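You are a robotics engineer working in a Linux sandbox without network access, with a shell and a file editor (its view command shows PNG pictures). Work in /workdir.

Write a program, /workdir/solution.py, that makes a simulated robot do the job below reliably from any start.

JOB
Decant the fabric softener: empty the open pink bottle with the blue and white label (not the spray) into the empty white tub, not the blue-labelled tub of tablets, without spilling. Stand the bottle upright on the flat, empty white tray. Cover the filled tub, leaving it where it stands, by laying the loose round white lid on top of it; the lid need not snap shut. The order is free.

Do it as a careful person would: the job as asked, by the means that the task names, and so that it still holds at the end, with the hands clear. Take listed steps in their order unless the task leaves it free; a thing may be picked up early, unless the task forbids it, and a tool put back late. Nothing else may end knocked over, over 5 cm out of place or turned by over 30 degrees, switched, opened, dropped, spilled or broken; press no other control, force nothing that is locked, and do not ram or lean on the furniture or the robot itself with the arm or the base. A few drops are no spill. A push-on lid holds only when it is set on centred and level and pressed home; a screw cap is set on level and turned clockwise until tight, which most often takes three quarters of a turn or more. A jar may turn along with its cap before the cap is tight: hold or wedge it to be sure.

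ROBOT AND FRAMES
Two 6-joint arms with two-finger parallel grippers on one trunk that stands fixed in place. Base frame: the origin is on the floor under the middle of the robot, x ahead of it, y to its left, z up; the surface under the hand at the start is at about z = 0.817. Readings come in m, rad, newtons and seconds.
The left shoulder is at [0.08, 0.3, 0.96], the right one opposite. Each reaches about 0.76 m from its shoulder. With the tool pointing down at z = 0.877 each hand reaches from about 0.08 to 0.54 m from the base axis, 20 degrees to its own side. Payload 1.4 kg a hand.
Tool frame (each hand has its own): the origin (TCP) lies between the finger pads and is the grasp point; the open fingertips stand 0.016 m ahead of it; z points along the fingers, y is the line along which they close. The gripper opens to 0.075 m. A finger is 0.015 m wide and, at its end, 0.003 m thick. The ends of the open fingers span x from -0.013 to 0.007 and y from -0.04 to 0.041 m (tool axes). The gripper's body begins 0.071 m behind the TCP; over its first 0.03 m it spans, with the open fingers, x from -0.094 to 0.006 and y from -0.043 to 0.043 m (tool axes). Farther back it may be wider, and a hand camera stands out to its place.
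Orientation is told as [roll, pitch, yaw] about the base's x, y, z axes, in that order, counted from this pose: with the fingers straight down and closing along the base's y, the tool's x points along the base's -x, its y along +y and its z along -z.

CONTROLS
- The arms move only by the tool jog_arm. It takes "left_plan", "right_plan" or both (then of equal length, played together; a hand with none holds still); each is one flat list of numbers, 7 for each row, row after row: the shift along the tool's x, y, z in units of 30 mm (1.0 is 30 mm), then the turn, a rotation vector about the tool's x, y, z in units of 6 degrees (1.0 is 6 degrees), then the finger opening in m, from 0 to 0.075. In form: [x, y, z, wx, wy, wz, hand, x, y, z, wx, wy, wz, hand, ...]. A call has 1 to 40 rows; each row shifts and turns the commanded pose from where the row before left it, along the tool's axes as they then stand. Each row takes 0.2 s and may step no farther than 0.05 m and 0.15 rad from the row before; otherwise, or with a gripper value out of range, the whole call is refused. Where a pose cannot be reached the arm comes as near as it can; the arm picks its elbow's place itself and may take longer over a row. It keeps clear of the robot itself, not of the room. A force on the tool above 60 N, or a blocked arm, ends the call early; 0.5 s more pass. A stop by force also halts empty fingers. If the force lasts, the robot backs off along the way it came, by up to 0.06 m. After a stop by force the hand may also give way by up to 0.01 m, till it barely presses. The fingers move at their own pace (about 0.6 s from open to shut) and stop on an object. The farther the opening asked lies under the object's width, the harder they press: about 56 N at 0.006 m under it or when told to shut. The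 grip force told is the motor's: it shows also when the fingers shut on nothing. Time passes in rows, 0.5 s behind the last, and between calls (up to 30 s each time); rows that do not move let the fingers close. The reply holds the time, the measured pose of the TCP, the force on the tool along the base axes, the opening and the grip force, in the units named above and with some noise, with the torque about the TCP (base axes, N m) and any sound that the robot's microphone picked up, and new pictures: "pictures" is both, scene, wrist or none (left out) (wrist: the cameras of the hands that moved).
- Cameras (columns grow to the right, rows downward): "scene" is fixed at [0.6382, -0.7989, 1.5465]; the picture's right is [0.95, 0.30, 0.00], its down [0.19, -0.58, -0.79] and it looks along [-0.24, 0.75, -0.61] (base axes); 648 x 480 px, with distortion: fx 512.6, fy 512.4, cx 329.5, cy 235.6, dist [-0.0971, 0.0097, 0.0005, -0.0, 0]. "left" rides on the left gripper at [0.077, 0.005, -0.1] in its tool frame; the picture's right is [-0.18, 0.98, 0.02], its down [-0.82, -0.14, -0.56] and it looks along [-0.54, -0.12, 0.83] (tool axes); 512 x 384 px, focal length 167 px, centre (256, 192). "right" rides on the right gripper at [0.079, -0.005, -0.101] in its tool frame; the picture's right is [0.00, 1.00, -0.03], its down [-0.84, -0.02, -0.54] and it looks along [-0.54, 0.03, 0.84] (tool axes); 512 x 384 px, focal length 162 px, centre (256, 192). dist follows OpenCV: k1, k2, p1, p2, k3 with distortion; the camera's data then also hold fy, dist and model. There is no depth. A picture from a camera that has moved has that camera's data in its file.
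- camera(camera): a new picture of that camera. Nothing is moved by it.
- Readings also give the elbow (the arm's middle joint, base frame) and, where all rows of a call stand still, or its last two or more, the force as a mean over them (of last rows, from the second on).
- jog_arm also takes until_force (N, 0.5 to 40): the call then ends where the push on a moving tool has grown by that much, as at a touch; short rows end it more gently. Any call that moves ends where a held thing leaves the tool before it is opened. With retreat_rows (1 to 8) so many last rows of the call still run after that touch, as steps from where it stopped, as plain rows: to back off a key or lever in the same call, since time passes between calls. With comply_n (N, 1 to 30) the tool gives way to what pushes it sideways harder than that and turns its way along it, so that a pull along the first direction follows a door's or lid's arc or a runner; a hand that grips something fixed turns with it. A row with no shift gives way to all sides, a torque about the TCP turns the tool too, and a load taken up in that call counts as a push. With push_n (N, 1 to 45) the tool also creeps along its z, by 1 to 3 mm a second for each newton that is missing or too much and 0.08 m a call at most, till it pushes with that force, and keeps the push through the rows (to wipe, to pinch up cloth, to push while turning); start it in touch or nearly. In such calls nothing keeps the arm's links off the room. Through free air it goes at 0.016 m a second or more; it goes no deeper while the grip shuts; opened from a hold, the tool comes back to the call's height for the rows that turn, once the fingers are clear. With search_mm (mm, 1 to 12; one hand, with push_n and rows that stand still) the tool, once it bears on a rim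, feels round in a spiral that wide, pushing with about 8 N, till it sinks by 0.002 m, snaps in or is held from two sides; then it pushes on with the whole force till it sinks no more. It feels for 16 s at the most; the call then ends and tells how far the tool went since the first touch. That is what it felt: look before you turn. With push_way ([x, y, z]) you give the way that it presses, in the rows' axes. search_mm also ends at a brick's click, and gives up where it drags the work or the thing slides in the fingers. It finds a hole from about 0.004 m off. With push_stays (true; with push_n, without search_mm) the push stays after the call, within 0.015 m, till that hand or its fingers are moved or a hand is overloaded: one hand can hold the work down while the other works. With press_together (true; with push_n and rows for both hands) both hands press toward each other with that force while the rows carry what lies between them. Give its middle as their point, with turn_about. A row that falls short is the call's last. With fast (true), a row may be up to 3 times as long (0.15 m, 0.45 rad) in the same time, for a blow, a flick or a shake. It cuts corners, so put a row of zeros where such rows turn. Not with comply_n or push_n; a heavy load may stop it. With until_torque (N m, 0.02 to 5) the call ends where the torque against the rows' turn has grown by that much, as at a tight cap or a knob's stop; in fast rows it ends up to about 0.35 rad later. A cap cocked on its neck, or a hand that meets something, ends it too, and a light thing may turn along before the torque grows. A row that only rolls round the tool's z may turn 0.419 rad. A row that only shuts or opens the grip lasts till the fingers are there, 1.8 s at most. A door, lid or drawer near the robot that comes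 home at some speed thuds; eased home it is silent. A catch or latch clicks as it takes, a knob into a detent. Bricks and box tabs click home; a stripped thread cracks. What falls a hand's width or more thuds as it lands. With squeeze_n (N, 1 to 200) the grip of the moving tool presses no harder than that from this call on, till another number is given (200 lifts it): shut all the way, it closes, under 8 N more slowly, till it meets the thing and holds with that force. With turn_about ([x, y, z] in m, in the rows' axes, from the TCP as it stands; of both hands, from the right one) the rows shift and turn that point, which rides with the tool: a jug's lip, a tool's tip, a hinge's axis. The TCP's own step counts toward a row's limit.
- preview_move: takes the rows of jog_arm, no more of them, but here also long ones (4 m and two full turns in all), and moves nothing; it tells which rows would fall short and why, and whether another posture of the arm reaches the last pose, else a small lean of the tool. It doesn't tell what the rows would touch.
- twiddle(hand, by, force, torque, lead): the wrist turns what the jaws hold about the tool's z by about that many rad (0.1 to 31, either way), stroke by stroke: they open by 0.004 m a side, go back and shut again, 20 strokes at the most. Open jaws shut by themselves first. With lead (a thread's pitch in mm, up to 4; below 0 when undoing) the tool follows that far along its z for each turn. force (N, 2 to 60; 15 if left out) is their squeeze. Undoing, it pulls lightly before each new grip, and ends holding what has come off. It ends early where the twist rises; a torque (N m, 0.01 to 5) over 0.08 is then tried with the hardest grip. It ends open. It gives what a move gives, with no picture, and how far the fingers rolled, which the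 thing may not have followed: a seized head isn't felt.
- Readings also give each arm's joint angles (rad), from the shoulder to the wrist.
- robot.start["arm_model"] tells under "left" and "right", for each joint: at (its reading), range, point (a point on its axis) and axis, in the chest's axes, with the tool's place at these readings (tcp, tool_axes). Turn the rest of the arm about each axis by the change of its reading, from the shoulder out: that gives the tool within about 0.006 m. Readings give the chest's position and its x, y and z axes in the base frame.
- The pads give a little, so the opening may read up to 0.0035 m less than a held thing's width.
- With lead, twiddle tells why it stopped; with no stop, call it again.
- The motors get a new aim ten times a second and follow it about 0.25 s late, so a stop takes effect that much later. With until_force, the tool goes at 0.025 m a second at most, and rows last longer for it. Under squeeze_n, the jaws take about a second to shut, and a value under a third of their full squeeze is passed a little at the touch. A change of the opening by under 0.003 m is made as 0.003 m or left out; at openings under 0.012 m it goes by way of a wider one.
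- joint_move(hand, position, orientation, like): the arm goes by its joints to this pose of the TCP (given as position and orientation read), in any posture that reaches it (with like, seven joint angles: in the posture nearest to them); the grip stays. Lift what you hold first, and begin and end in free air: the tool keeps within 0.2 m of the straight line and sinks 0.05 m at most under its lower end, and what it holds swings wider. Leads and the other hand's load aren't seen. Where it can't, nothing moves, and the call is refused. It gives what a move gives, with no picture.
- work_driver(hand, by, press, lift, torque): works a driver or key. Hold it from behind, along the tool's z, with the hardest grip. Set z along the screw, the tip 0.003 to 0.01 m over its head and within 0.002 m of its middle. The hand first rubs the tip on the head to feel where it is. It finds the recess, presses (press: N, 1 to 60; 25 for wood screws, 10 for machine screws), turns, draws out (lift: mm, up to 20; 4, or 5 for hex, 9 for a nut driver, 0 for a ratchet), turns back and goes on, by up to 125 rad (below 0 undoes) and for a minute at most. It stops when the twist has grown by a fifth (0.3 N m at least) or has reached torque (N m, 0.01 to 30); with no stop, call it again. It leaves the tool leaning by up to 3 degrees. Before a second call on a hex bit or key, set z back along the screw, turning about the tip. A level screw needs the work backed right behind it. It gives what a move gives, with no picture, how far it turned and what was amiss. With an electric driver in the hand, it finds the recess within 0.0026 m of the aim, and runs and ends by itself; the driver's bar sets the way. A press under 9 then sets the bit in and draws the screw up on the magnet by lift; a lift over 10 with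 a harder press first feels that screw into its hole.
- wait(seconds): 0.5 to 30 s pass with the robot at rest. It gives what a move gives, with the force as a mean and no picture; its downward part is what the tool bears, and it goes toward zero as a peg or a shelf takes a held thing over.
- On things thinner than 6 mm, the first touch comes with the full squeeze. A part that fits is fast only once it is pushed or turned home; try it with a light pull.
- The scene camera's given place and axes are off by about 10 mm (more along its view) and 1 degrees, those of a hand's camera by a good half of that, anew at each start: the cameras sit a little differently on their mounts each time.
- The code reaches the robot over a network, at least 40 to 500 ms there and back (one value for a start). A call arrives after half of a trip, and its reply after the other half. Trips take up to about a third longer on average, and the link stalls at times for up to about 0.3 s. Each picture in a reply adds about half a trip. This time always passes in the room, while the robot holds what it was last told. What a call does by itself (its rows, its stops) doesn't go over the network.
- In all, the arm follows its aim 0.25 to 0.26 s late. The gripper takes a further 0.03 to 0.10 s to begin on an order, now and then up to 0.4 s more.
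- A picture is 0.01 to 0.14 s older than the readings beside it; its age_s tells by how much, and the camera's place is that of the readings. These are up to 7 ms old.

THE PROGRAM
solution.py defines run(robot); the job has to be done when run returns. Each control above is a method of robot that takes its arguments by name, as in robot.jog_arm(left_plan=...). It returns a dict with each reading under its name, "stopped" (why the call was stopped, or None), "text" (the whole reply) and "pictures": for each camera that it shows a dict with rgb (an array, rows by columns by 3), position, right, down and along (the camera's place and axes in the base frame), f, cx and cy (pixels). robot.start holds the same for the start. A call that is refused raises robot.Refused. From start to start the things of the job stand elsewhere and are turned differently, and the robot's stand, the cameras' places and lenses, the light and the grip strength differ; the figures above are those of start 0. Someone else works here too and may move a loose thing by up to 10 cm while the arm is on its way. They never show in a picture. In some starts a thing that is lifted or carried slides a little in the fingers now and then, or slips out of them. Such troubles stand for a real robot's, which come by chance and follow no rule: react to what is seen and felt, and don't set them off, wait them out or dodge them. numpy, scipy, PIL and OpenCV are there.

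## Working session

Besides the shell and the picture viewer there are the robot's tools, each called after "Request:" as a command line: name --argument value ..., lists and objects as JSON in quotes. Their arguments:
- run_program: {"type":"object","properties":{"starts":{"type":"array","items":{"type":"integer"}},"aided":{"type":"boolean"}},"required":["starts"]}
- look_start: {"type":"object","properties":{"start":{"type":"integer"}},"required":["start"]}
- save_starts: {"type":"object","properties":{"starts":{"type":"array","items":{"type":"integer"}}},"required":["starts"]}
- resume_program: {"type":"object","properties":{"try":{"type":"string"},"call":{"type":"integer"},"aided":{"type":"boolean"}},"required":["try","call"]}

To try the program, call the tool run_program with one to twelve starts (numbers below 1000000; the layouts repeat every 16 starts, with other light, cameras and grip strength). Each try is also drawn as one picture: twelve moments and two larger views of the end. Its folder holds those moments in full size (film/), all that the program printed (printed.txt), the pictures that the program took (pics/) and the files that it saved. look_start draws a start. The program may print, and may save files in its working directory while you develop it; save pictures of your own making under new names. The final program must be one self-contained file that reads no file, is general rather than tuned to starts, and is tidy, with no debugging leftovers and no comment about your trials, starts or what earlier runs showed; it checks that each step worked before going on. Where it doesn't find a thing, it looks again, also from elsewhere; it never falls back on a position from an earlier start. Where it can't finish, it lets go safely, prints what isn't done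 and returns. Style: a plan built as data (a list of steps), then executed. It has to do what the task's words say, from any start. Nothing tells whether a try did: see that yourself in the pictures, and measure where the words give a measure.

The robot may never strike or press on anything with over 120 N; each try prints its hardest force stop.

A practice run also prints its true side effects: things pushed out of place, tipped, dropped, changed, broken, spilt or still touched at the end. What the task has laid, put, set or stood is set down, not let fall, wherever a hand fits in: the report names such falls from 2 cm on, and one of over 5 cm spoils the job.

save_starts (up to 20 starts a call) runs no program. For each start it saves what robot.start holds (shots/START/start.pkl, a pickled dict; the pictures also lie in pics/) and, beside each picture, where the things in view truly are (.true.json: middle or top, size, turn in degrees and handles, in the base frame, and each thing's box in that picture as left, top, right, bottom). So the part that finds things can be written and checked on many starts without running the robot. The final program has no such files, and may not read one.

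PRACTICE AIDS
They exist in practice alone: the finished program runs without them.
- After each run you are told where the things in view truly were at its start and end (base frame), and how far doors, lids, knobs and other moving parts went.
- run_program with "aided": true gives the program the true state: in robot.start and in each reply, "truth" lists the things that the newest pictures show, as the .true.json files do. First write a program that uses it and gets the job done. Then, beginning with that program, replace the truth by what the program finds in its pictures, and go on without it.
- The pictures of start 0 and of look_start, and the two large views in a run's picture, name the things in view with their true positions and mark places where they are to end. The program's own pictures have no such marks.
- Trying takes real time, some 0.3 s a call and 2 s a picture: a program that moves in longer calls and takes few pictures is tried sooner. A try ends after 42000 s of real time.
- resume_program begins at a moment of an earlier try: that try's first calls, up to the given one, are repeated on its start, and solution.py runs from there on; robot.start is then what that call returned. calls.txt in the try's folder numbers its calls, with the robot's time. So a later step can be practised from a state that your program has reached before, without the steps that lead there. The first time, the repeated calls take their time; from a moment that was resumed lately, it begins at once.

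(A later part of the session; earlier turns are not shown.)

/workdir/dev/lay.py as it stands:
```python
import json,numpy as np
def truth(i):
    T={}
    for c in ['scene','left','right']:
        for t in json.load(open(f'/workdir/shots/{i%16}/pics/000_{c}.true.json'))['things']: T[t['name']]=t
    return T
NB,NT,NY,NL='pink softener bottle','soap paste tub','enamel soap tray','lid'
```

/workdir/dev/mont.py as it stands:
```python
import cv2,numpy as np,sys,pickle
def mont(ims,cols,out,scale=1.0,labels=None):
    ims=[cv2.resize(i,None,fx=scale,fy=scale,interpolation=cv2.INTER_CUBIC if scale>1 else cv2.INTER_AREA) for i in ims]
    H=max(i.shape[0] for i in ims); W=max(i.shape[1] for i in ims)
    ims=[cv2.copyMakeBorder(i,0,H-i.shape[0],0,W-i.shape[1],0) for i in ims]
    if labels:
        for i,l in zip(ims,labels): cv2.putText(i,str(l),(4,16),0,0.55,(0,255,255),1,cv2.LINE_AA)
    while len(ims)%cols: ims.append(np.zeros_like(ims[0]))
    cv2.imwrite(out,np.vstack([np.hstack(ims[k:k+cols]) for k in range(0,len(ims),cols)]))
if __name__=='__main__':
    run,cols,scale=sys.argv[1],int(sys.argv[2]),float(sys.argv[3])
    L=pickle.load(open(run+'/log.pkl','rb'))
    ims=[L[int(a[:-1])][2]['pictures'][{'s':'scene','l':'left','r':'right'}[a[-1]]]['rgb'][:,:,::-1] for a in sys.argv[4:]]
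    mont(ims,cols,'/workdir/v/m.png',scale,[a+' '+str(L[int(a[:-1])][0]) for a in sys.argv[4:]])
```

```bash
cd /workdir && ls -la . src dev runs | head -100 && cat src/a_head.py src/c_shapes.py
```

```text
.:
total 48
drwxr-xr-x  9 agent agent 4096 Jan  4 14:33 .
drwxr-xr-x 22 root  root  4096 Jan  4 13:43 ..
drwxr-xr-x  2 agent agent 4096 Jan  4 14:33 dev
drwxr-xr-x  2 agent agent 4096 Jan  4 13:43 pics
drwxr-xr-x 18 agent agent 4096 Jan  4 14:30 runs
drwxr-xr-x 42 agent agent 4096 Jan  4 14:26 shots
-rw-r--r--  1 agent agent 6567 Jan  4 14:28 solution.py
drwxr-xr-x  2 agent agent 4096 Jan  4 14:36 src
drwxr-xr-x  3 agent agent 4096 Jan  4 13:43 start0
drwxr-xr-x  2 agent agent 4096 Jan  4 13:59 v

dev:
total 72
drwxr-xr-x 2 agent agent 4096 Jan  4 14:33 .
drwxr-xr-x 9 agent agent 4096 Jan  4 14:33 ..
-rw-r--r-- 1 agent agent 2690 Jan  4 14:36 cal_f.py
-rw-r--r-- 1 agent agent 1654 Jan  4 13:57 e1.py
-rw-r--r-- 1 agent agent 2408 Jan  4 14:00 e2.py
-rw-r--r-- 1 agent agent 1734 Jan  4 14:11 e3.py
-rw-r--r-- 1 agent agent 2149 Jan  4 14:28 e4.py
-rw-r--r-- 1 agent agent 2185 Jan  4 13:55 kin.py
-rw-r--r-- 1 agent agent  284 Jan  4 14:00 lay.py
-rw-r--r-- 1 agent agent 1277 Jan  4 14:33 lib.py
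-rw-r--r-- 1 agent agent 2776 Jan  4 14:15 man.py
-rwxr-xr-x 1 agent agent   69 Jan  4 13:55 mk.sh
-rw-r--r-- 1 agent agent  966 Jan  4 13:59 mont.py
-rw-r--r-- 1 agent agent 2233 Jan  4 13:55 rig.py
-rw-r--r-- 1 agent agent  955 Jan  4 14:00 s1.py
-rw-r--r-- 1 agent agent  746 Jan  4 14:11 sh.py
-rw-r--r-- 1 agent agent  609 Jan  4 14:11 sq.py
-rw-r--r-- 1 agent agent 1170 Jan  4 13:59 viz.py

runs:
total 72
drwxr-xr-x 18 agent agent 4096 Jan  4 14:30 .
drwxr-xr-x  9 agent agent 4096 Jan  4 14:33 ..
drwxr-xr-x  4 agent agent 4096 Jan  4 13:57 002_start0
drwxr-xr-x  4 agent agent 4096 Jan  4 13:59 003_start0
drwxr-xr-x  4 agent agent 4096 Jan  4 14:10 004_start0
drwxr-xr-x  4 agent agent 4096 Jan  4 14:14 005_start0
drwxr-xr-x  4 agent agent 4096 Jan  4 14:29 007_start1
drwxr-xr-x  4 agent agent 4096 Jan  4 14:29 007_start10
drwxr-xr-x  4 agent agent 4096 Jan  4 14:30 007_start11
drwxr-xr-x  4 agent agent 4096 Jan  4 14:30 007_start14
drwxr-xr-x  4 agent agent 4096 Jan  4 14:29 007_start2
drwxr-xr-x  4 agent agent 4096 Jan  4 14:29 007_start3
drwxr-xr-x  4 agent agent 4096 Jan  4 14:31 007_start4
drwxr-xr-x  4 agent agent 4096 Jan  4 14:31 007_start5
drwxr-xr-x  4 agent agent 4096 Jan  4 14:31 007_start6
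drwxr-xr-x  4 agent agent 4096 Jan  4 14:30 007_start7
drwxr-xr-x  4 agent agent 4096 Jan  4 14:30 007_start8
drwxr-xr-x  4 agent agent 4096 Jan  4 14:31 007_start9

src:
total 32
drwxr-xr-x 2 agent agent  4096 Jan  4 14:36 .
drwxr-xr-x 9 agent agent  4096 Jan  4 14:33 ..
-rw-r--r-- 1 agent agent  3389 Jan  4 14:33 a_head.py
-rw-r--r-- 1 agent agent  5775 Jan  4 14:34 c_shapes.py
-rw-r--r-- 1 agent agent 10592 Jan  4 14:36 d_view.py
"""Decant the fabric softener, stand the bottle on the tray and cover the tub.

Things are found by fitting their outlines to the pictures.  The straight lines
of the room tell how each camera, and so each hand, is truly turned.  The job is
a list of steps, each with an action and a check (see PLAN at the end).
"""
from collections import namedtuple
from itertools import combinations, product

import cv2
import numpy as np
from scipy.spatial.transform import Rotation

DEG = np.pi / 180
UP = np.array([0.0, 0.0, 1.0])


class Setback(Exception):
    """A step went wrong in a way that another attempt may mend."""


class GiveUp(Exception):
    """A step cannot be finished."""


# ---------------------------------------------------------------- geometry

def unit(v):
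    v = np.asarray(v, float)
    return v / np.maximum(np.linalg.norm(v, axis=-1, keepdims=True), 1e-12)


def turn(vector):
    """Rotation matrices of rotation vectors."""
    vector = np.array(vector, float)
    return Rotation.from_rotvec(vector.reshape(-1, 3)).as_matrix().reshape(vector.shape + (3,))


def turn_vector(matrix):
    return Rotation.from_matrix(matrix).as_rotvec()


def turn_onto(a, b):
    """The smallest rotation that takes direction a to direction b."""
    axis = np.cross(a, b)
    return turn(unit(axis) * np.arctan2(np.linalg.norm(axis), np.dot(a, b)))


def heading(angle):
    angle = np.asarray(angle, float)
    return np.stack([np.cos(angle), np.sin(angle), 0 * angle], -1)


def bearing(v):
    return np.arctan2(v[..., 1], v[..., 0])


def gap(a, b):
    """Level distance between two points."""
    return float(np.hypot(a[0] - b[0], a[1] - b[1]))


def dot(a, b):
    return (a * b).sum(-1)


def tool_axes(azimuth, pitch, roll=0.0):
    """Axes of a tool that points along azimuth, pitch below level, rolled about its z."""
    z = np.cos(pitch) * heading(azimuth) - np.sin(pitch) * UP
    y = heading(azimuth + np.pi / 2)
    return np.column_stack([np.cross(y, z), y, z]) @ turn([0, 0, roll])


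class Pose:
    """A place and axes; both may carry leading dimensions to hold many poses."""

    def __init__(self, place, axes=None):
        self.place = np.array(place, float)
        self.axes = np.eye(3) if axes is None else np.array(axes, float)

    def __matmul__(self, other):
        return Pose(self.place + (self.axes @ other.place[..., None])[..., 0], self.axes @ other.axes)

    def __getitem__(self, index):
        return Pose(self.place[index], self.axes[index])

    def inverse(self):
        back = np.swapaxes(self.axes, -1, -2)
        return Pose(-(back @ self.place[..., None])[..., 0], back)

    def apply(self, points):
        return np.asarray(points, float) @ np.swapaxes(self.axes, -1, -2) + self.place[..., None, :]

    def shifted(self, shift):
        return Pose(self.place + shift, self.axes)

    def tilt(self):
        return np.arccos(np.clip(self.axes[..., 2, 2], -1, 1))

    def line_to(self, other, step=0.01, swing=3 * DEG):
        """Poses along the straight way to another pose, that one included."""
        vector = turn_vector(other.axes @ self.axes.T)
        shift = other.place - self.place
        count = int(max(np.linalg.norm(shift) / step, np.linalg.norm(vector) / swing)) + 1
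        part = np.arange(1, count + 1)[:, None] / count
        return Pose(self.place + part * shift, turn(part * vector) @ self.axes)


# ---------------------------------------------------------------- shapes

# How red, green and blue change across an edge, going outward or upward.
ANY = (0.0, 0.0, 0.0)
LIGHTER = (0.33, 0.33, 0.33)
PINKER = (1.0, -1.0, 0.0)
PALER = (-1.0, 1.0, 0.0)

Outline = namedtuple("Outline", "points along across change")


def join(outlines):
    return Outline(*(np.concatenate(parts) for parts in zip(*outlines)))


def stroke(a, b, across, change, count):
    """Outline samples along a straight edge."""
    a, b = np.array(a, float), np.array(b, float)
    part = (np.arange(count)[:, None] + 0.5) / count
    return Outline(a + part * (b - a), *(np.tile(v, (count, 1)) for v in ((b - a) / count, across, change)))


class Round:
    """A thing that is round about its z, with the origin under its foot.

    walls: (height, radius, height, radius, change) of the flanks that show in outline.
    rings: (height, radius, change, kind) of its level edges; kind is "foot", "band" or "rim".
    """

    def __init__(self, name, profile, walls, rings):
        self.name, self.walls, self.rings = name, walls, rings
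        self.heights, self.radii = np.array(profile).T
        self.height, self.radius = self.heights[-1], self.radii.max()
        spokes = heading(np.arange(16) * np.pi / 8)
        levels = np.union1d(self.heights, np.arange(0, self.height, 0.02))
        self.cloud = np.concatenate([spokes * np.interp(h, self.heights, self.radii) + h * UP for h in levels])

    def outline(self, eye):
        """The edges that show from the eye, which is given in the thing's own frame."""
        far, toward = max(np.hypot(eye[0], eye[1]), 1e-6), bearing(eye)
        parts = []
        for h0, r0, h1, r1, change in self.walls:
            cosine = (r0 + (r1 - r0) / (h1 - h0) * (eye[2] - h0)) / far
            if abs(cosine) < 0.95:
                for out in heading(toward + np.array([-1, 1]) * np.arccos(cosine)):
                    parts.append(stroke(r0 * out + h0 * UP, r1 * out + h1 * UP, out, change,
                                        max(3, int((h1 - h0) / 0.004))))
        for h, r, change, kind in self.rings:
            count = int(2 * np.pi * r / 0.005)
            out = heading(toward + np.arange(count) * 2 * np.pi / count)
            whole = (kind == "rim" and eye[2] > h) or (kind == "foot" and eye[2] < h)
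            if not whole:
                out = out[out @ eye > r + 0.08 * far]
            across = np.tile(UP, (len(out), 1)) if kind == "band" else out + (UP if kind == "rim" else -UP)
            if whole:
                across = out
            parts.append(Outline(r * out + h * UP, np.cross(UP, out) * 0.005, across, np.tile(change, (len(out), 1))))
        return join(parts)

    def distance(self, points):
        """About how far points, in the thing's frame, lie outside it."""
        out = np.hypot(points[..., 0], points[..., 1]) - np.interp(points[..., 2], self.heights, self.radii)
        return outside(out, points[..., 2] - self.height)


class Tray:
    """A shallow oblong dish with rounded corners, with the origin under its middle."""
    name = "tray"
    half = np.array([0.085, 0.070])
    corner, height, floor, radius = 0.016, 0.016, 0.003, 0.10

    def __init__(self):
        self.cloud = np.array([[x * self.half[0], y * self.half[1], h]
                               for x, y, h in product((-1, 1), (-1, 1), (0, self.height))])

    def outline(self, eye):
        parts = []
        for k, out in enumerate(heading(np.arange(4) * np.pi / 2)):
            middle = out * (self.half[k % 2] - 0.001) + self.height * UP
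            side = np.cross(UP, out) * (self.half[1 - k % 2] - self.corner)
            parts.append(stroke(middle - side, middle + side, out, ANY, 22))
        return join(parts)

    def distance(self, points):
        return outside((np.abs(points[..., :2]) - self.half).max(-1), points[..., 2] - self.height)


def outside(a, b):
    """Signed distance from a square corner, given the distances beyond its two faces."""
    return np.hypot(np.maximum(a, 0), np.maximum(b, 0)) + np.minimum(np.maximum(a, b), 0)


BOTTLE = Round("bottle", [(0, 0.0335), (0.120, 0.0335), (0.168, 0.016), (0.188, 0.016)],
               [(0.008, 0.033, 0.040, 0.033, PALER), (0.044, 0.0335, 0.116, 0.0335, ANY),
                (0.128, 0.030, 0.162, 0.0175, PALER), (0.177, 0.015, 0.186, 0.015, PALER)],
               [(0.002, 0.032, PALER, "foot"), (0.043, 0.0335, PALER, "band"), (0.056, 0.0335, LIGHTER, "band"),
                (0.118, 0.0335, PINKER, "band"), (0.188, 0.015, PALER, "rim")])
TUB = Round("tub", [(0, 0.054), (0.097, 0.061)],
            [(0.005, 0.054, 0.090, 0.060, ANY)],
            [(0.017, 0.055, LIGHTER, "band"), (0.097, 0.0605, ANY, "rim")])
LID = Round("lid", [(0, 0.065), (0.0095, 0.065)],
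            [(0.002, 0.065, 0.0075, 0.065, ANY)],
            [(0.0, 0.065, ANY, "foot"), (0.0092, 0.0648, ANY, "rim")])
TRAY = Tray()

# The outline of a finger as its camera sees it: x, y beyond the pad, z in the tool's frame.
FINGER_TIP = (0.002, 0.001, 0.016)
FINGER_INNER = [(-0.003, 0.0, 0.016), (-0.010, 0.0, 0.006), (-0.022, 0.0, -0.015), (-0.048, 0.0, -0.048)]
FINGER_OUTER = [(0.002, 0.002, 0.015), (0.004, 0.009, -0.005), (0.005, 0.018, -0.024), (0.006, 0.027, -0.043)]


def finger_outline(opening):
    parts = []
    for side, (line, out) in product((-1, 1), ((FINGER_INNER, -1), (FINGER_OUTER, 1))):
        line = (np.array(line) + [0, opening / 2, 0]) * [1, side, 1]
        parts += [stroke(a, b, (0, side * out, 0), LIGHTER, 5) for a, b in zip(line, line[1:])]
        tip = (np.array(FINGER_TIP) + [0, opening / 2, 0]) * [1, side, 1]
        parts += 3 * [stroke(tip - [0, 0.002, 0], tip + [0, 0.002, 0], (1, 0, 1), LIGHTER, 1)]
    return join(parts)
```

```bash
cd /workdir && cat src/d_view.py dev/lib.py dev/kin.py dev/rig.py
```

```text
# ---------------------------------------------------------------- pictures

class View:
    """One picture, with the best known pose of its camera (x right, y down, z along the view)."""

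    def __init__(self, picture, arm=None):
        self.arm = arm
        self.rgb = np.ascontiguousarray(picture["rgb"], np.uint8)
        self.image = cv2.GaussianBlur(self.rgb.astype(np.float32), (0, 0), 0.6)
        self.focal = np.array([picture["f"], picture.get("fy", picture["f"])])
        self.centre = np.array([picture["cx"], picture["cy"]]) - 0.5
        self.lens = np.array(picture.get("dist", np.zeros(5)), float)
        u, _, v = np.linalg.svd(np.column_stack([picture["right"], picture["down"], picture["along"]]))
        self.pose = Pose(picture["position"], u @ v)
        self.cover = np.full(self.rgb.shape[:2], np.inf, np.float32)

    def project(self, points):
        local = (points - self.pose.place) @ self.pose.axes
        depth = np.maximum(local[..., 2], 1e-3)
        x, y = local[..., 0] / depth, local[..., 1] / depth
        if self.lens.any():
            k1, k2, p1, p2, k3 = self.lens
            r = np.minimum(x * x + y * y, 1.5)
            grow = 1 + r * (k1 + r * (k2 + r * k3))
            x, y = (x * grow + 2 * p1 * x * y + p2 * (r + 2 * x * x),
                    y * grow + 2 * p2 * x * y + p1 * (r + 2 * y * y))
        return np.clip(np.stack([x, y], -1) * self.focal + self.centre, -1e4, 1e4)

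    def rays(self, pixels):
        flat = ((np.asarray(pixels, float) - self.centre) / self.focal).reshape(-1, 1, 2)
        flat = cv2.undistortPoints(flat, np.eye(3), self.lens).reshape(-1, 2)
        return unit(np.column_stack([flat, np.ones(len(flat))]))

    def sample(self, pixels):
        return cv2.remap(self.image, pixels.astype(np.float32), None, cv2.INTER_CUBIC,
                         borderMode=cv2.BORDER_REPLICATE)

    def covered(self, clouds):
        """A map of the distance behind which convex bodies hide the view."""
        cover = self.cover.copy()
        for cloud in clouds:
            ahead = cloud[(cloud - self.pose.place) @ self.pose.axes[:, 2] > 0.01]
            if len(ahead) > 3:
                mask = np.zeros(cover.shape, np.uint8)
                cv2.fillConvexPoly(mask, cv2.convexHull(np.round(self.project(ahead)).astype(np.int32)), 1)
                mask = cv2.dilate(mask, np.ones((5, 5), np.uint8)) > 0
                cover[mask] = np.minimum(cover[mask], np.linalg.norm(cloud.mean(0) - self.pose.place))
        return cover

    def shows(self, points, cover=None):
        cover = self.cover if cover is None else cover
        pixels = np.round(self.project(points)).astype(int)
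        within = np.clip(pixels, 3, np.array(cover.shape[::-1]) - 4)
        free = np.linalg.norm(points - self.pose.place, axis=-1) < cover[within[..., 1], within[..., 0]]
        return free & (within == pixels).all(-1)

    def room_axes(self, guess, span):
        """The camera's axes in the room's square frame, from straight lines, and how unsure they are."""
        grey = (255 * (cv2.cvtColor(self.rgb, cv2.COLOR_RGB2GRAY) / 255.0) ** 0.7).astype(np.uint8)
        lines = cv2.createLineSegmentDetector(cv2.LSD_REFINE_STD, 0.8, 0.6, 1.2).detect(grey)[0]
        lines = np.zeros((0, 4)) if lines is None else lines.reshape(-1, 4)
        length = np.hypot(*(lines[:, :2] - lines[:, 2:]).T)
        column, row = np.clip((lines[:, :2] + lines[:, 2:]) / 2, 0, np.array(grey.shape[::-1]) - 1).astype(int).T
        keep = (length > 14) & np.isinf(self.cover[row, column])
        if keep.sum() < 12:
            return guess, span
        a, b, length = self.rays(lines[keep, :2]), self.rays(lines[keep, 2:]), length[keep]
        normal, middle = unit(np.cross(a, b)).T, unit(a + b).T

        def lean(axes):
            return np.sqrt(np.maximum(1 - (axes @ middle) ** 2, 0.02))

        ticks = np.arange(-span, span + 1e-6, 1.5 * DEG)
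        grid = np.array(list(product(ticks, repeat=3)))
        tried = turn(grid) @ guess
        votes = np.exp(-0.5 * ((np.abs(tried @ normal) / lean(tried)).min(1) / 0.022) ** 2) @ np.minimum(length, 100)
        axes = tried[np.argmax(votes * np.exp(-0.1 * dot(grid, grid) / span ** 2))]
        noise, each = 0.003 + 0.25 / length, np.arange(len(length))
        for slack in (0.02, 0.012, 0.008, 0.004, 0.002, 0, 0, 0):
            turned, scale = axes @ normal, lean(axes)
            way = np.abs(turned / scale).argmin(0)
            miss = (turned / scale)[way, each]
            slope = np.cross(turned.T, np.eye(3)[way]) / scale[way, each, None]
            weight = np.maximum(1 - (miss / (3 * (noise + slack))) ** 2, 0) ** 2 / noise ** 2
            sure = slope.T @ (slope * weight[:, None]) + np.eye(3) / span ** 2
            axes = turn(-np.linalg.solve(sure, slope.T @ (weight * miss))) @ axes
        return axes, np.linalg.eigvalsh(sure)[0] ** -0.5

    def profiles(self, outline, pose, reach, cover):
        """Edge strength across an outline: its points, pixels, normals, weights, offsets and strengths."""
        points = pose.apply(outline.points)
        seen = self.shows(points, cover)
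        if seen.sum() < 4:
            return None
        points, change = points[seen], outline.change[seen]
        pixels = self.project(points)
        along = self.project(points + outline.along[seen] @ pose.axes.T) - pixels
        across = self.project(points + 1e-4 * outline.across[seen] @ pose.axes.T) - pixels
        normal = unit(along[:, ::-1] * [1, -1])
        normal *= np.where(dot(normal, across) < 0, -1, 1)[:, None]
        offsets = np.arange(-reach - 1.5, reach + 1.6, 0.5)
        line = pixels[:, None] + offsets[:, None] * normal[:, None]
        colour = sum(self.sample(line + k * unit(along)[:, None]) for k in (-1, 0, 1)) / 3
        step = (colour[:, 3:] - colour[:, :-3]) / (colour.mean((1, 2), keepdims=True) + 20)
        light = step.mean(-1)
        loose = np.sqrt(light ** 2 + 2 * ((step - light[..., None]) ** 2).sum(-1))
        strength = np.where(change.any(1)[:, None], np.maximum(dot(step, change[:, None]), 0), loose)
        weight = np.minimum(np.linalg.norm(along, axis=1) / 3, 1)
        return Profiles(outline.points[seen], pixels, normal, weight, (offsets[3:] + offsets[:-3]) / 2, strength)


Profiles = namedtuple("Profiles", "points pixels normal weight offsets strength")
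Fit = namedtuple("Fit", "pose sure support shown")


def clarity(strength):
    return strength ** 2 / (strength ** 2 + 0.04 ** 2)


def nearest_edges(found, reach):
    """For each profile, the offset of the likeliest edge and how clear that edge is."""
    left, middle, right = found.strength[:, :-2], found.strength[:, 1:-1], found.strength[:, 2:]
    offsets = found.offsets[1:-1]
    appeal = middle / (middle + 0.15) * np.exp(-(offsets / reach) ** 2) * ((middle >= left) & (middle > right))
    each, best = np.arange(len(middle)), appeal.argmax(1)
    a, b, c = left[each, best], middle[each, best], right[each, best]
    fine = np.clip(0.25 * (c - a) / np.maximum(2 * b - a - c, 1e-9), -0.25, 0.25)
    return offsets[best] + fine, clarity(b) * (appeal[each, best] > 0)


def nudged(pose, change):
    return Pose(pose.place + change[:3], turn(change[3:]) @ pose.axes)


def slopes(view, found, pose):
    """How many pixels each outline point moves along its normal for a change of the pose."""
    moved = [view.project(nudged(pose, 1e-5 * way).apply(found.points)) for way in np.eye(6)]
    return np.column_stack([dot(m - found.pixels, found.normal) / 1e-5 for m in moved])


def fit_outline(looks, outline_from, start, spread, search=0):
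    """Fit a thing's pose to the edges in one or more (view, cover) pairs.

    The columns of spread are the changes of pose (shift, turn) of one standard deviation.  With
    search, that many poses round the start are scored first and the best of them are refined.
    """
    def measure(pose, reach):
        for view, cover in looks:
            outline = outline_from((view.pose.place - pose.place) @ pose.axes)
            found = view.profiles(outline, pose, reach, cover)
            if found:
                yield found, slopes(view, found, pose), len(found.points) / len(outline.points)

    def refine(state):
        for reach in (4, 4, 3, 2, 2):
            rows = [(slope, found.weight, *nearest_edges(found, reach), [shown])
                    for found, slope, shown in measure(nudged(start, spread @ state), reach)]
            if not rows:
                return Fit(start, np.zeros((6, 6)), 0.0, 0.0), 0.0
            slope, share, offset, clear, shown = (np.concatenate(part) for part in zip(*rows))
            lever, change = slope @ spread, np.zeros(len(state))
            for width in reach * np.array([1.2, 0.8, 0.5, 0.5]):
                weight = share * clear / (1 + ((offset - lever @ change) / width) ** 2) ** 2 / EDGE_NOISE ** 2
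                change = np.linalg.solve(lever.T @ (lever * weight[:, None]) + np.eye(len(state)),
                                         lever.T @ (weight * offset) - state)
            state = state + change
        support = share @ (clear * np.exp(-0.5 * (offset - lever @ change) ** 2)) / share.sum()
        fit = Fit(nudged(start, spread @ state), slope.T @ (slope * weight[:, None]), support, shown.max())
        return fit, support * np.exp(-0.01 * state @ state)

    seeds = [np.zeros(spread.shape[1])]
    if search:
        tried = np.random.default_rng(0).normal(0, 1.2, (search, spread.shape[1]))
        score, moves = np.zeros(search), [np.zeros((search, 1))]
        for found, slope, _ in measure(start, 30):
            soft = cv2.GaussianBlur(found.strength / (found.strength + 0.1), (7, 1), 1.5)
            moves.append(tried @ (slope @ spread).T)
            index = np.clip(np.round((moves[-1] - found.offsets[0]) * 2).astype(int), 0, len(found.offsets) - 1)
            score += soft[np.arange(len(soft)), index] @ found.weight
        moves = np.hstack(moves)
        for _ in range(3):
            best = np.argmax(score)
            seeds.append(tried[best])
            score[((moves - moves[best]) ** 2).mean(1) < 4] = -1
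    return max((refine(seed) for seed in seeds), key=lambda result: result[1])[0]


def spread_of(shift, swing=(0, 0, 0), axes=None):
    """Independent deviations along and about the given axes, as fit_outline takes them."""
    axes = np.eye(3) if axes is None else axes
    full = np.kron(np.eye(2), axes) * np.concatenate([np.broadcast_to(shift, 3), np.broadcast_to(swing, 3)])
    return full[:, np.abs(full).sum(0) > 0]


EDGE_NOISE = 1.0


import glob as _g, pickle, time, sys
for _f in sorted(_g.glob('/workdir/src/*.py')): exec(compile(open(_f).read(),_f,'exec'))
from mont import mont
from lay import truth,NB,NT,NY,NL
np.set_printoptions(precision=2,suppress=True,linewidth=220)
def rpose(r,h): return Pose(r[h+'_position'],Rotation.from_euler('xyz',r[h+'_orientation']).as_matrix()@np.diag([-1.,1,-1]))
def load(run): return pickle.load(open(f'/workdir/runs/{run}/log.pkl','rb'))
NAMES={'bottle':NB,'tub':NT,'tray':NY,'lid':NL}
def tpose(T,s):
    t=T[NAMES[s.name]]; return Pose([t['centre'][0],t['centre'][1],t['foot_top_z'][0]],turn([0,0,t['yaw']*DEG]) if s.name=='tray' else None)
def crop(view,shape,pose,size=256,cover=None,dots=True,outline=None):
    o=outline or shape.outline((view.pose.place-pose.place)@pose.axes); P=pose.apply(o.points); uv=view.project(P); ok=view.shows(P,cover)
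    w=np.clip(uv,0,view.rgb.shape[1::-1]); lo,hi=w.min(0),w.max(0); c=(lo+hi)/2; s=size/((hi-lo).max()*1.2+6)
    M=np.array([[s,0,size/2-s*c[0]],[0,s,size/2-s*c[1]]]); im=cv2.warpAffine(view.rgb[:,:,::-1],M,(size,size),flags=cv2.INTER_CUBIC)
    if dots:
        for p,k in zip(uv*s+M[:,2],ok): cv2.circle(im,tuple(np.round(p*16).astype(int).tolist()),10,(0,255,0) if k else (0,0,255),-1,cv2.LINE_AA,4)
    return im
import numpy as np, pickle, time
from scipy.spatial.transform import Rotation as Rot
DOWN = np.diag([-1.0, 1.0, -1.0])
UP = np.array([0, 0, 1.0])
SIDE = {"left": 1.0, "right": -1.0}
L1, L2, L3, L4, OFFX, BEND = 0.264, 0.2522, 0.074, 0.1663, 0.044, 0.2403
LIM = np.array([[-2.58309, 3.01942], [-1.53589, 2.05949], [0.03491, 3.05433], [-1.53589, 1.53589], [0.03491, 3.10669], [-2.05949, 2.05949]])
def rv(v): return Rot.from_rotvec(v).as_matrix()
def unit(v): v=np.asarray(v,float); return v/np.linalg.norm(v)
def pose_of(r, h):
    return np.array(r[h+"_position"]), Rot.from_euler("xyz", r[h+"_orientation"]).as_matrix() @ DOWN
def ik(h, p, R):
    s = SIDE[h]
    w = p - L4*R[:,2] - OFFX*R[:,0] - np.array([0.06, 0.3*s, 0.96])
    az = np.arctan2(w[1], w[0])
    e = np.array([np.cos(az), np.sin(az), 0]); n = np.array([-e[1], e[0], 0])
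    z = R[:,2]
    th = np.arctan2(z@e, z[2]) % (2*np.pi)
    yaw = np.arcsin(np.clip(z@n, -1, 1))
    a = w@e - 0.02 - L3*np.sin(th); b = w[2] - L3*np.cos(th)
    d = np.hypot(a, b)
    c = (d*d - L1*L1 - L2*L2)/(2*L1*L2)
    if abs(c) > 1: return None
    el = np.arccos(c)
    q2 = np.arctan2(a, b) - np.arctan2(L2*np.sin(el), L1+L2*np.cos(el))
    q4 = el + BEND
    x0 = np.cos(th)*e - np.sin(th)*UP
    roll = np.arctan2(np.cross(x0, R[:,0])@z, x0@R[:,0])
    return np.array([-s*az, q2, q4, th-q2-q4, np.pi/2+s*yaw, -s*roll])
def fk(h, q):
    s = SIDE[h]; az=-s*q[0]
    e = np.array([np.cos(az), np.sin(az), 0]); n = np.array([-e[1], e[0], 0])
    dr = lambda t: np.sin(t)*e+np.cos(t)*UP
    th=q[1]+q[2]+q[3]
    w = np.array([0.06,0.3*s,0.96])+0.02*e+L1*dr(q[1])+L2*dr(q[1]+q[2]-BEND)+L3*dr(th)
    yaw=s*(q[4]-np.pi/2)
    z=np.cos(yaw)*dr(th)+np.sin(yaw)*n
    x=rv(-s*q[5]*z)@dr(th+np.pi/2)
    return w+L4*z+OFFX*x, np.column_stack([x,np.cross(z,x),z])
def margin(q): return -1 if q is None else float(np.minimum(q-LIM[:,0], LIM[:,1]-q).min())
def aim(az, pitch, roll=0.0):
    z=np.array([np.cos(az)*np.cos(pitch),np.sin(az)*np.cos(pitch),-np.sin(pitch)])
    y=np.array([-np.sin(az),np.cos(az),0])
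    return np.column_stack([np.cross(y,z),y,z])@rv([0,0,roll])
def joints(r,h): return np.delete(np.array(r[h+"_joint angles"]),2)
class Rig:
    def __init__(s, robot):
        s.robot=robot; s.last=robot.start; s.log=[('start',{},robot.start,None)]
        s.cmd={h:pose_of(robot.start,h) for h in SIDE}; s.open={h:0.075 for h in SIDE}; s.T={}
        s.note(robot.start)
    def note(s,r):
        t=r.get('truth')
        if t:
            if isinstance(t,dict): t=t.get('things',[])
            for x in t: s.T[x['name']]=x
    def call(s,name,tag='',**kw):
        r=getattr(s.robot,name)(**kw); s.log.append((tag or name,kw,r,dict(s.cmd))); s.note(r)
        if 'left_position' in r or 'right_position' in r: s.last={**s.last,**r}
        return r
    def rows(s,h,poses,step=0.03,turn=0.12):
        p,R=s.cmd[h]; out=[]; ps=[]
        for p1,R1 in poses:
            w=Rot.from_matrix(R.T@R1).as_rotvec()
            n=max(1,int(np.ceil(max(np.linalg.norm(p1-p)/step,np.linalg.norm(w)/turn))))
            d=(p1-p)/n
            for i in range(n):
                out.append(list(R.T@d/0.03)+list(w/n/np.radians(6))+[s.open[h]])
                p=p+d; R=R@rv(w/n); ps.append((p,R))
        return out,ps
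    def go(s,h,poses,step=0.03,turn=0.12,tag='',rest=0,**kw):
        rows,ps=s.rows(h,poses,step,turn)
        rows+= [[0]*6+[s.open[h]]]*rest; ps+=[ps[-1]]*rest
        for i in range(0,len(rows),40):
            s.cmd[h]=ps[min(i+40,len(rows))-1]
            k=dict(kw)
            if i+40<len(rows): k.pop('pictures',None)
            r=s.call('jog_arm',tag,**{h+'_plan':[float(x) for row in rows[i:i+40] for x in row]},**k)
            if r['stopped']: print('STOP',r['stopped']); break
        p,R=pose_of(r,h); pc,Rc=s.cmd[h]
        print(len(s.log)-1,tag,h,'t',r['time'],'p',p.round(4),'err',((p-pc)*1000).round(1),np.degrees(Rot.from_matrix(R@Rc.T).as_rotvec()).round(1),'F',r[h+'_ft_force'],'op',r[h+'_opening'],r[h+'_grip_force'])
        return r
    def jgo(s,h,p,R,**kw):
        q0=ik(h,*s.cmd[h]); q1=ik(h,p,R)
        assert margin(q1)>0,(q1,p)
        n=int(np.ceil(np.abs(q1-q0).max()/0.1))+1
        return s.go(h,[fk(h,q0+(q1-q0)*k/n) for k in range(1,n+1)],step=0.045,turn=0.145,**kw)
    def grip(s,h,o,**kw):
        s.open[h]=o; return s.go(h,[s.cmd[h]],**kw)
    def save(s):
        pickle.dump(s.log,open('log.pkl','wb'))
```

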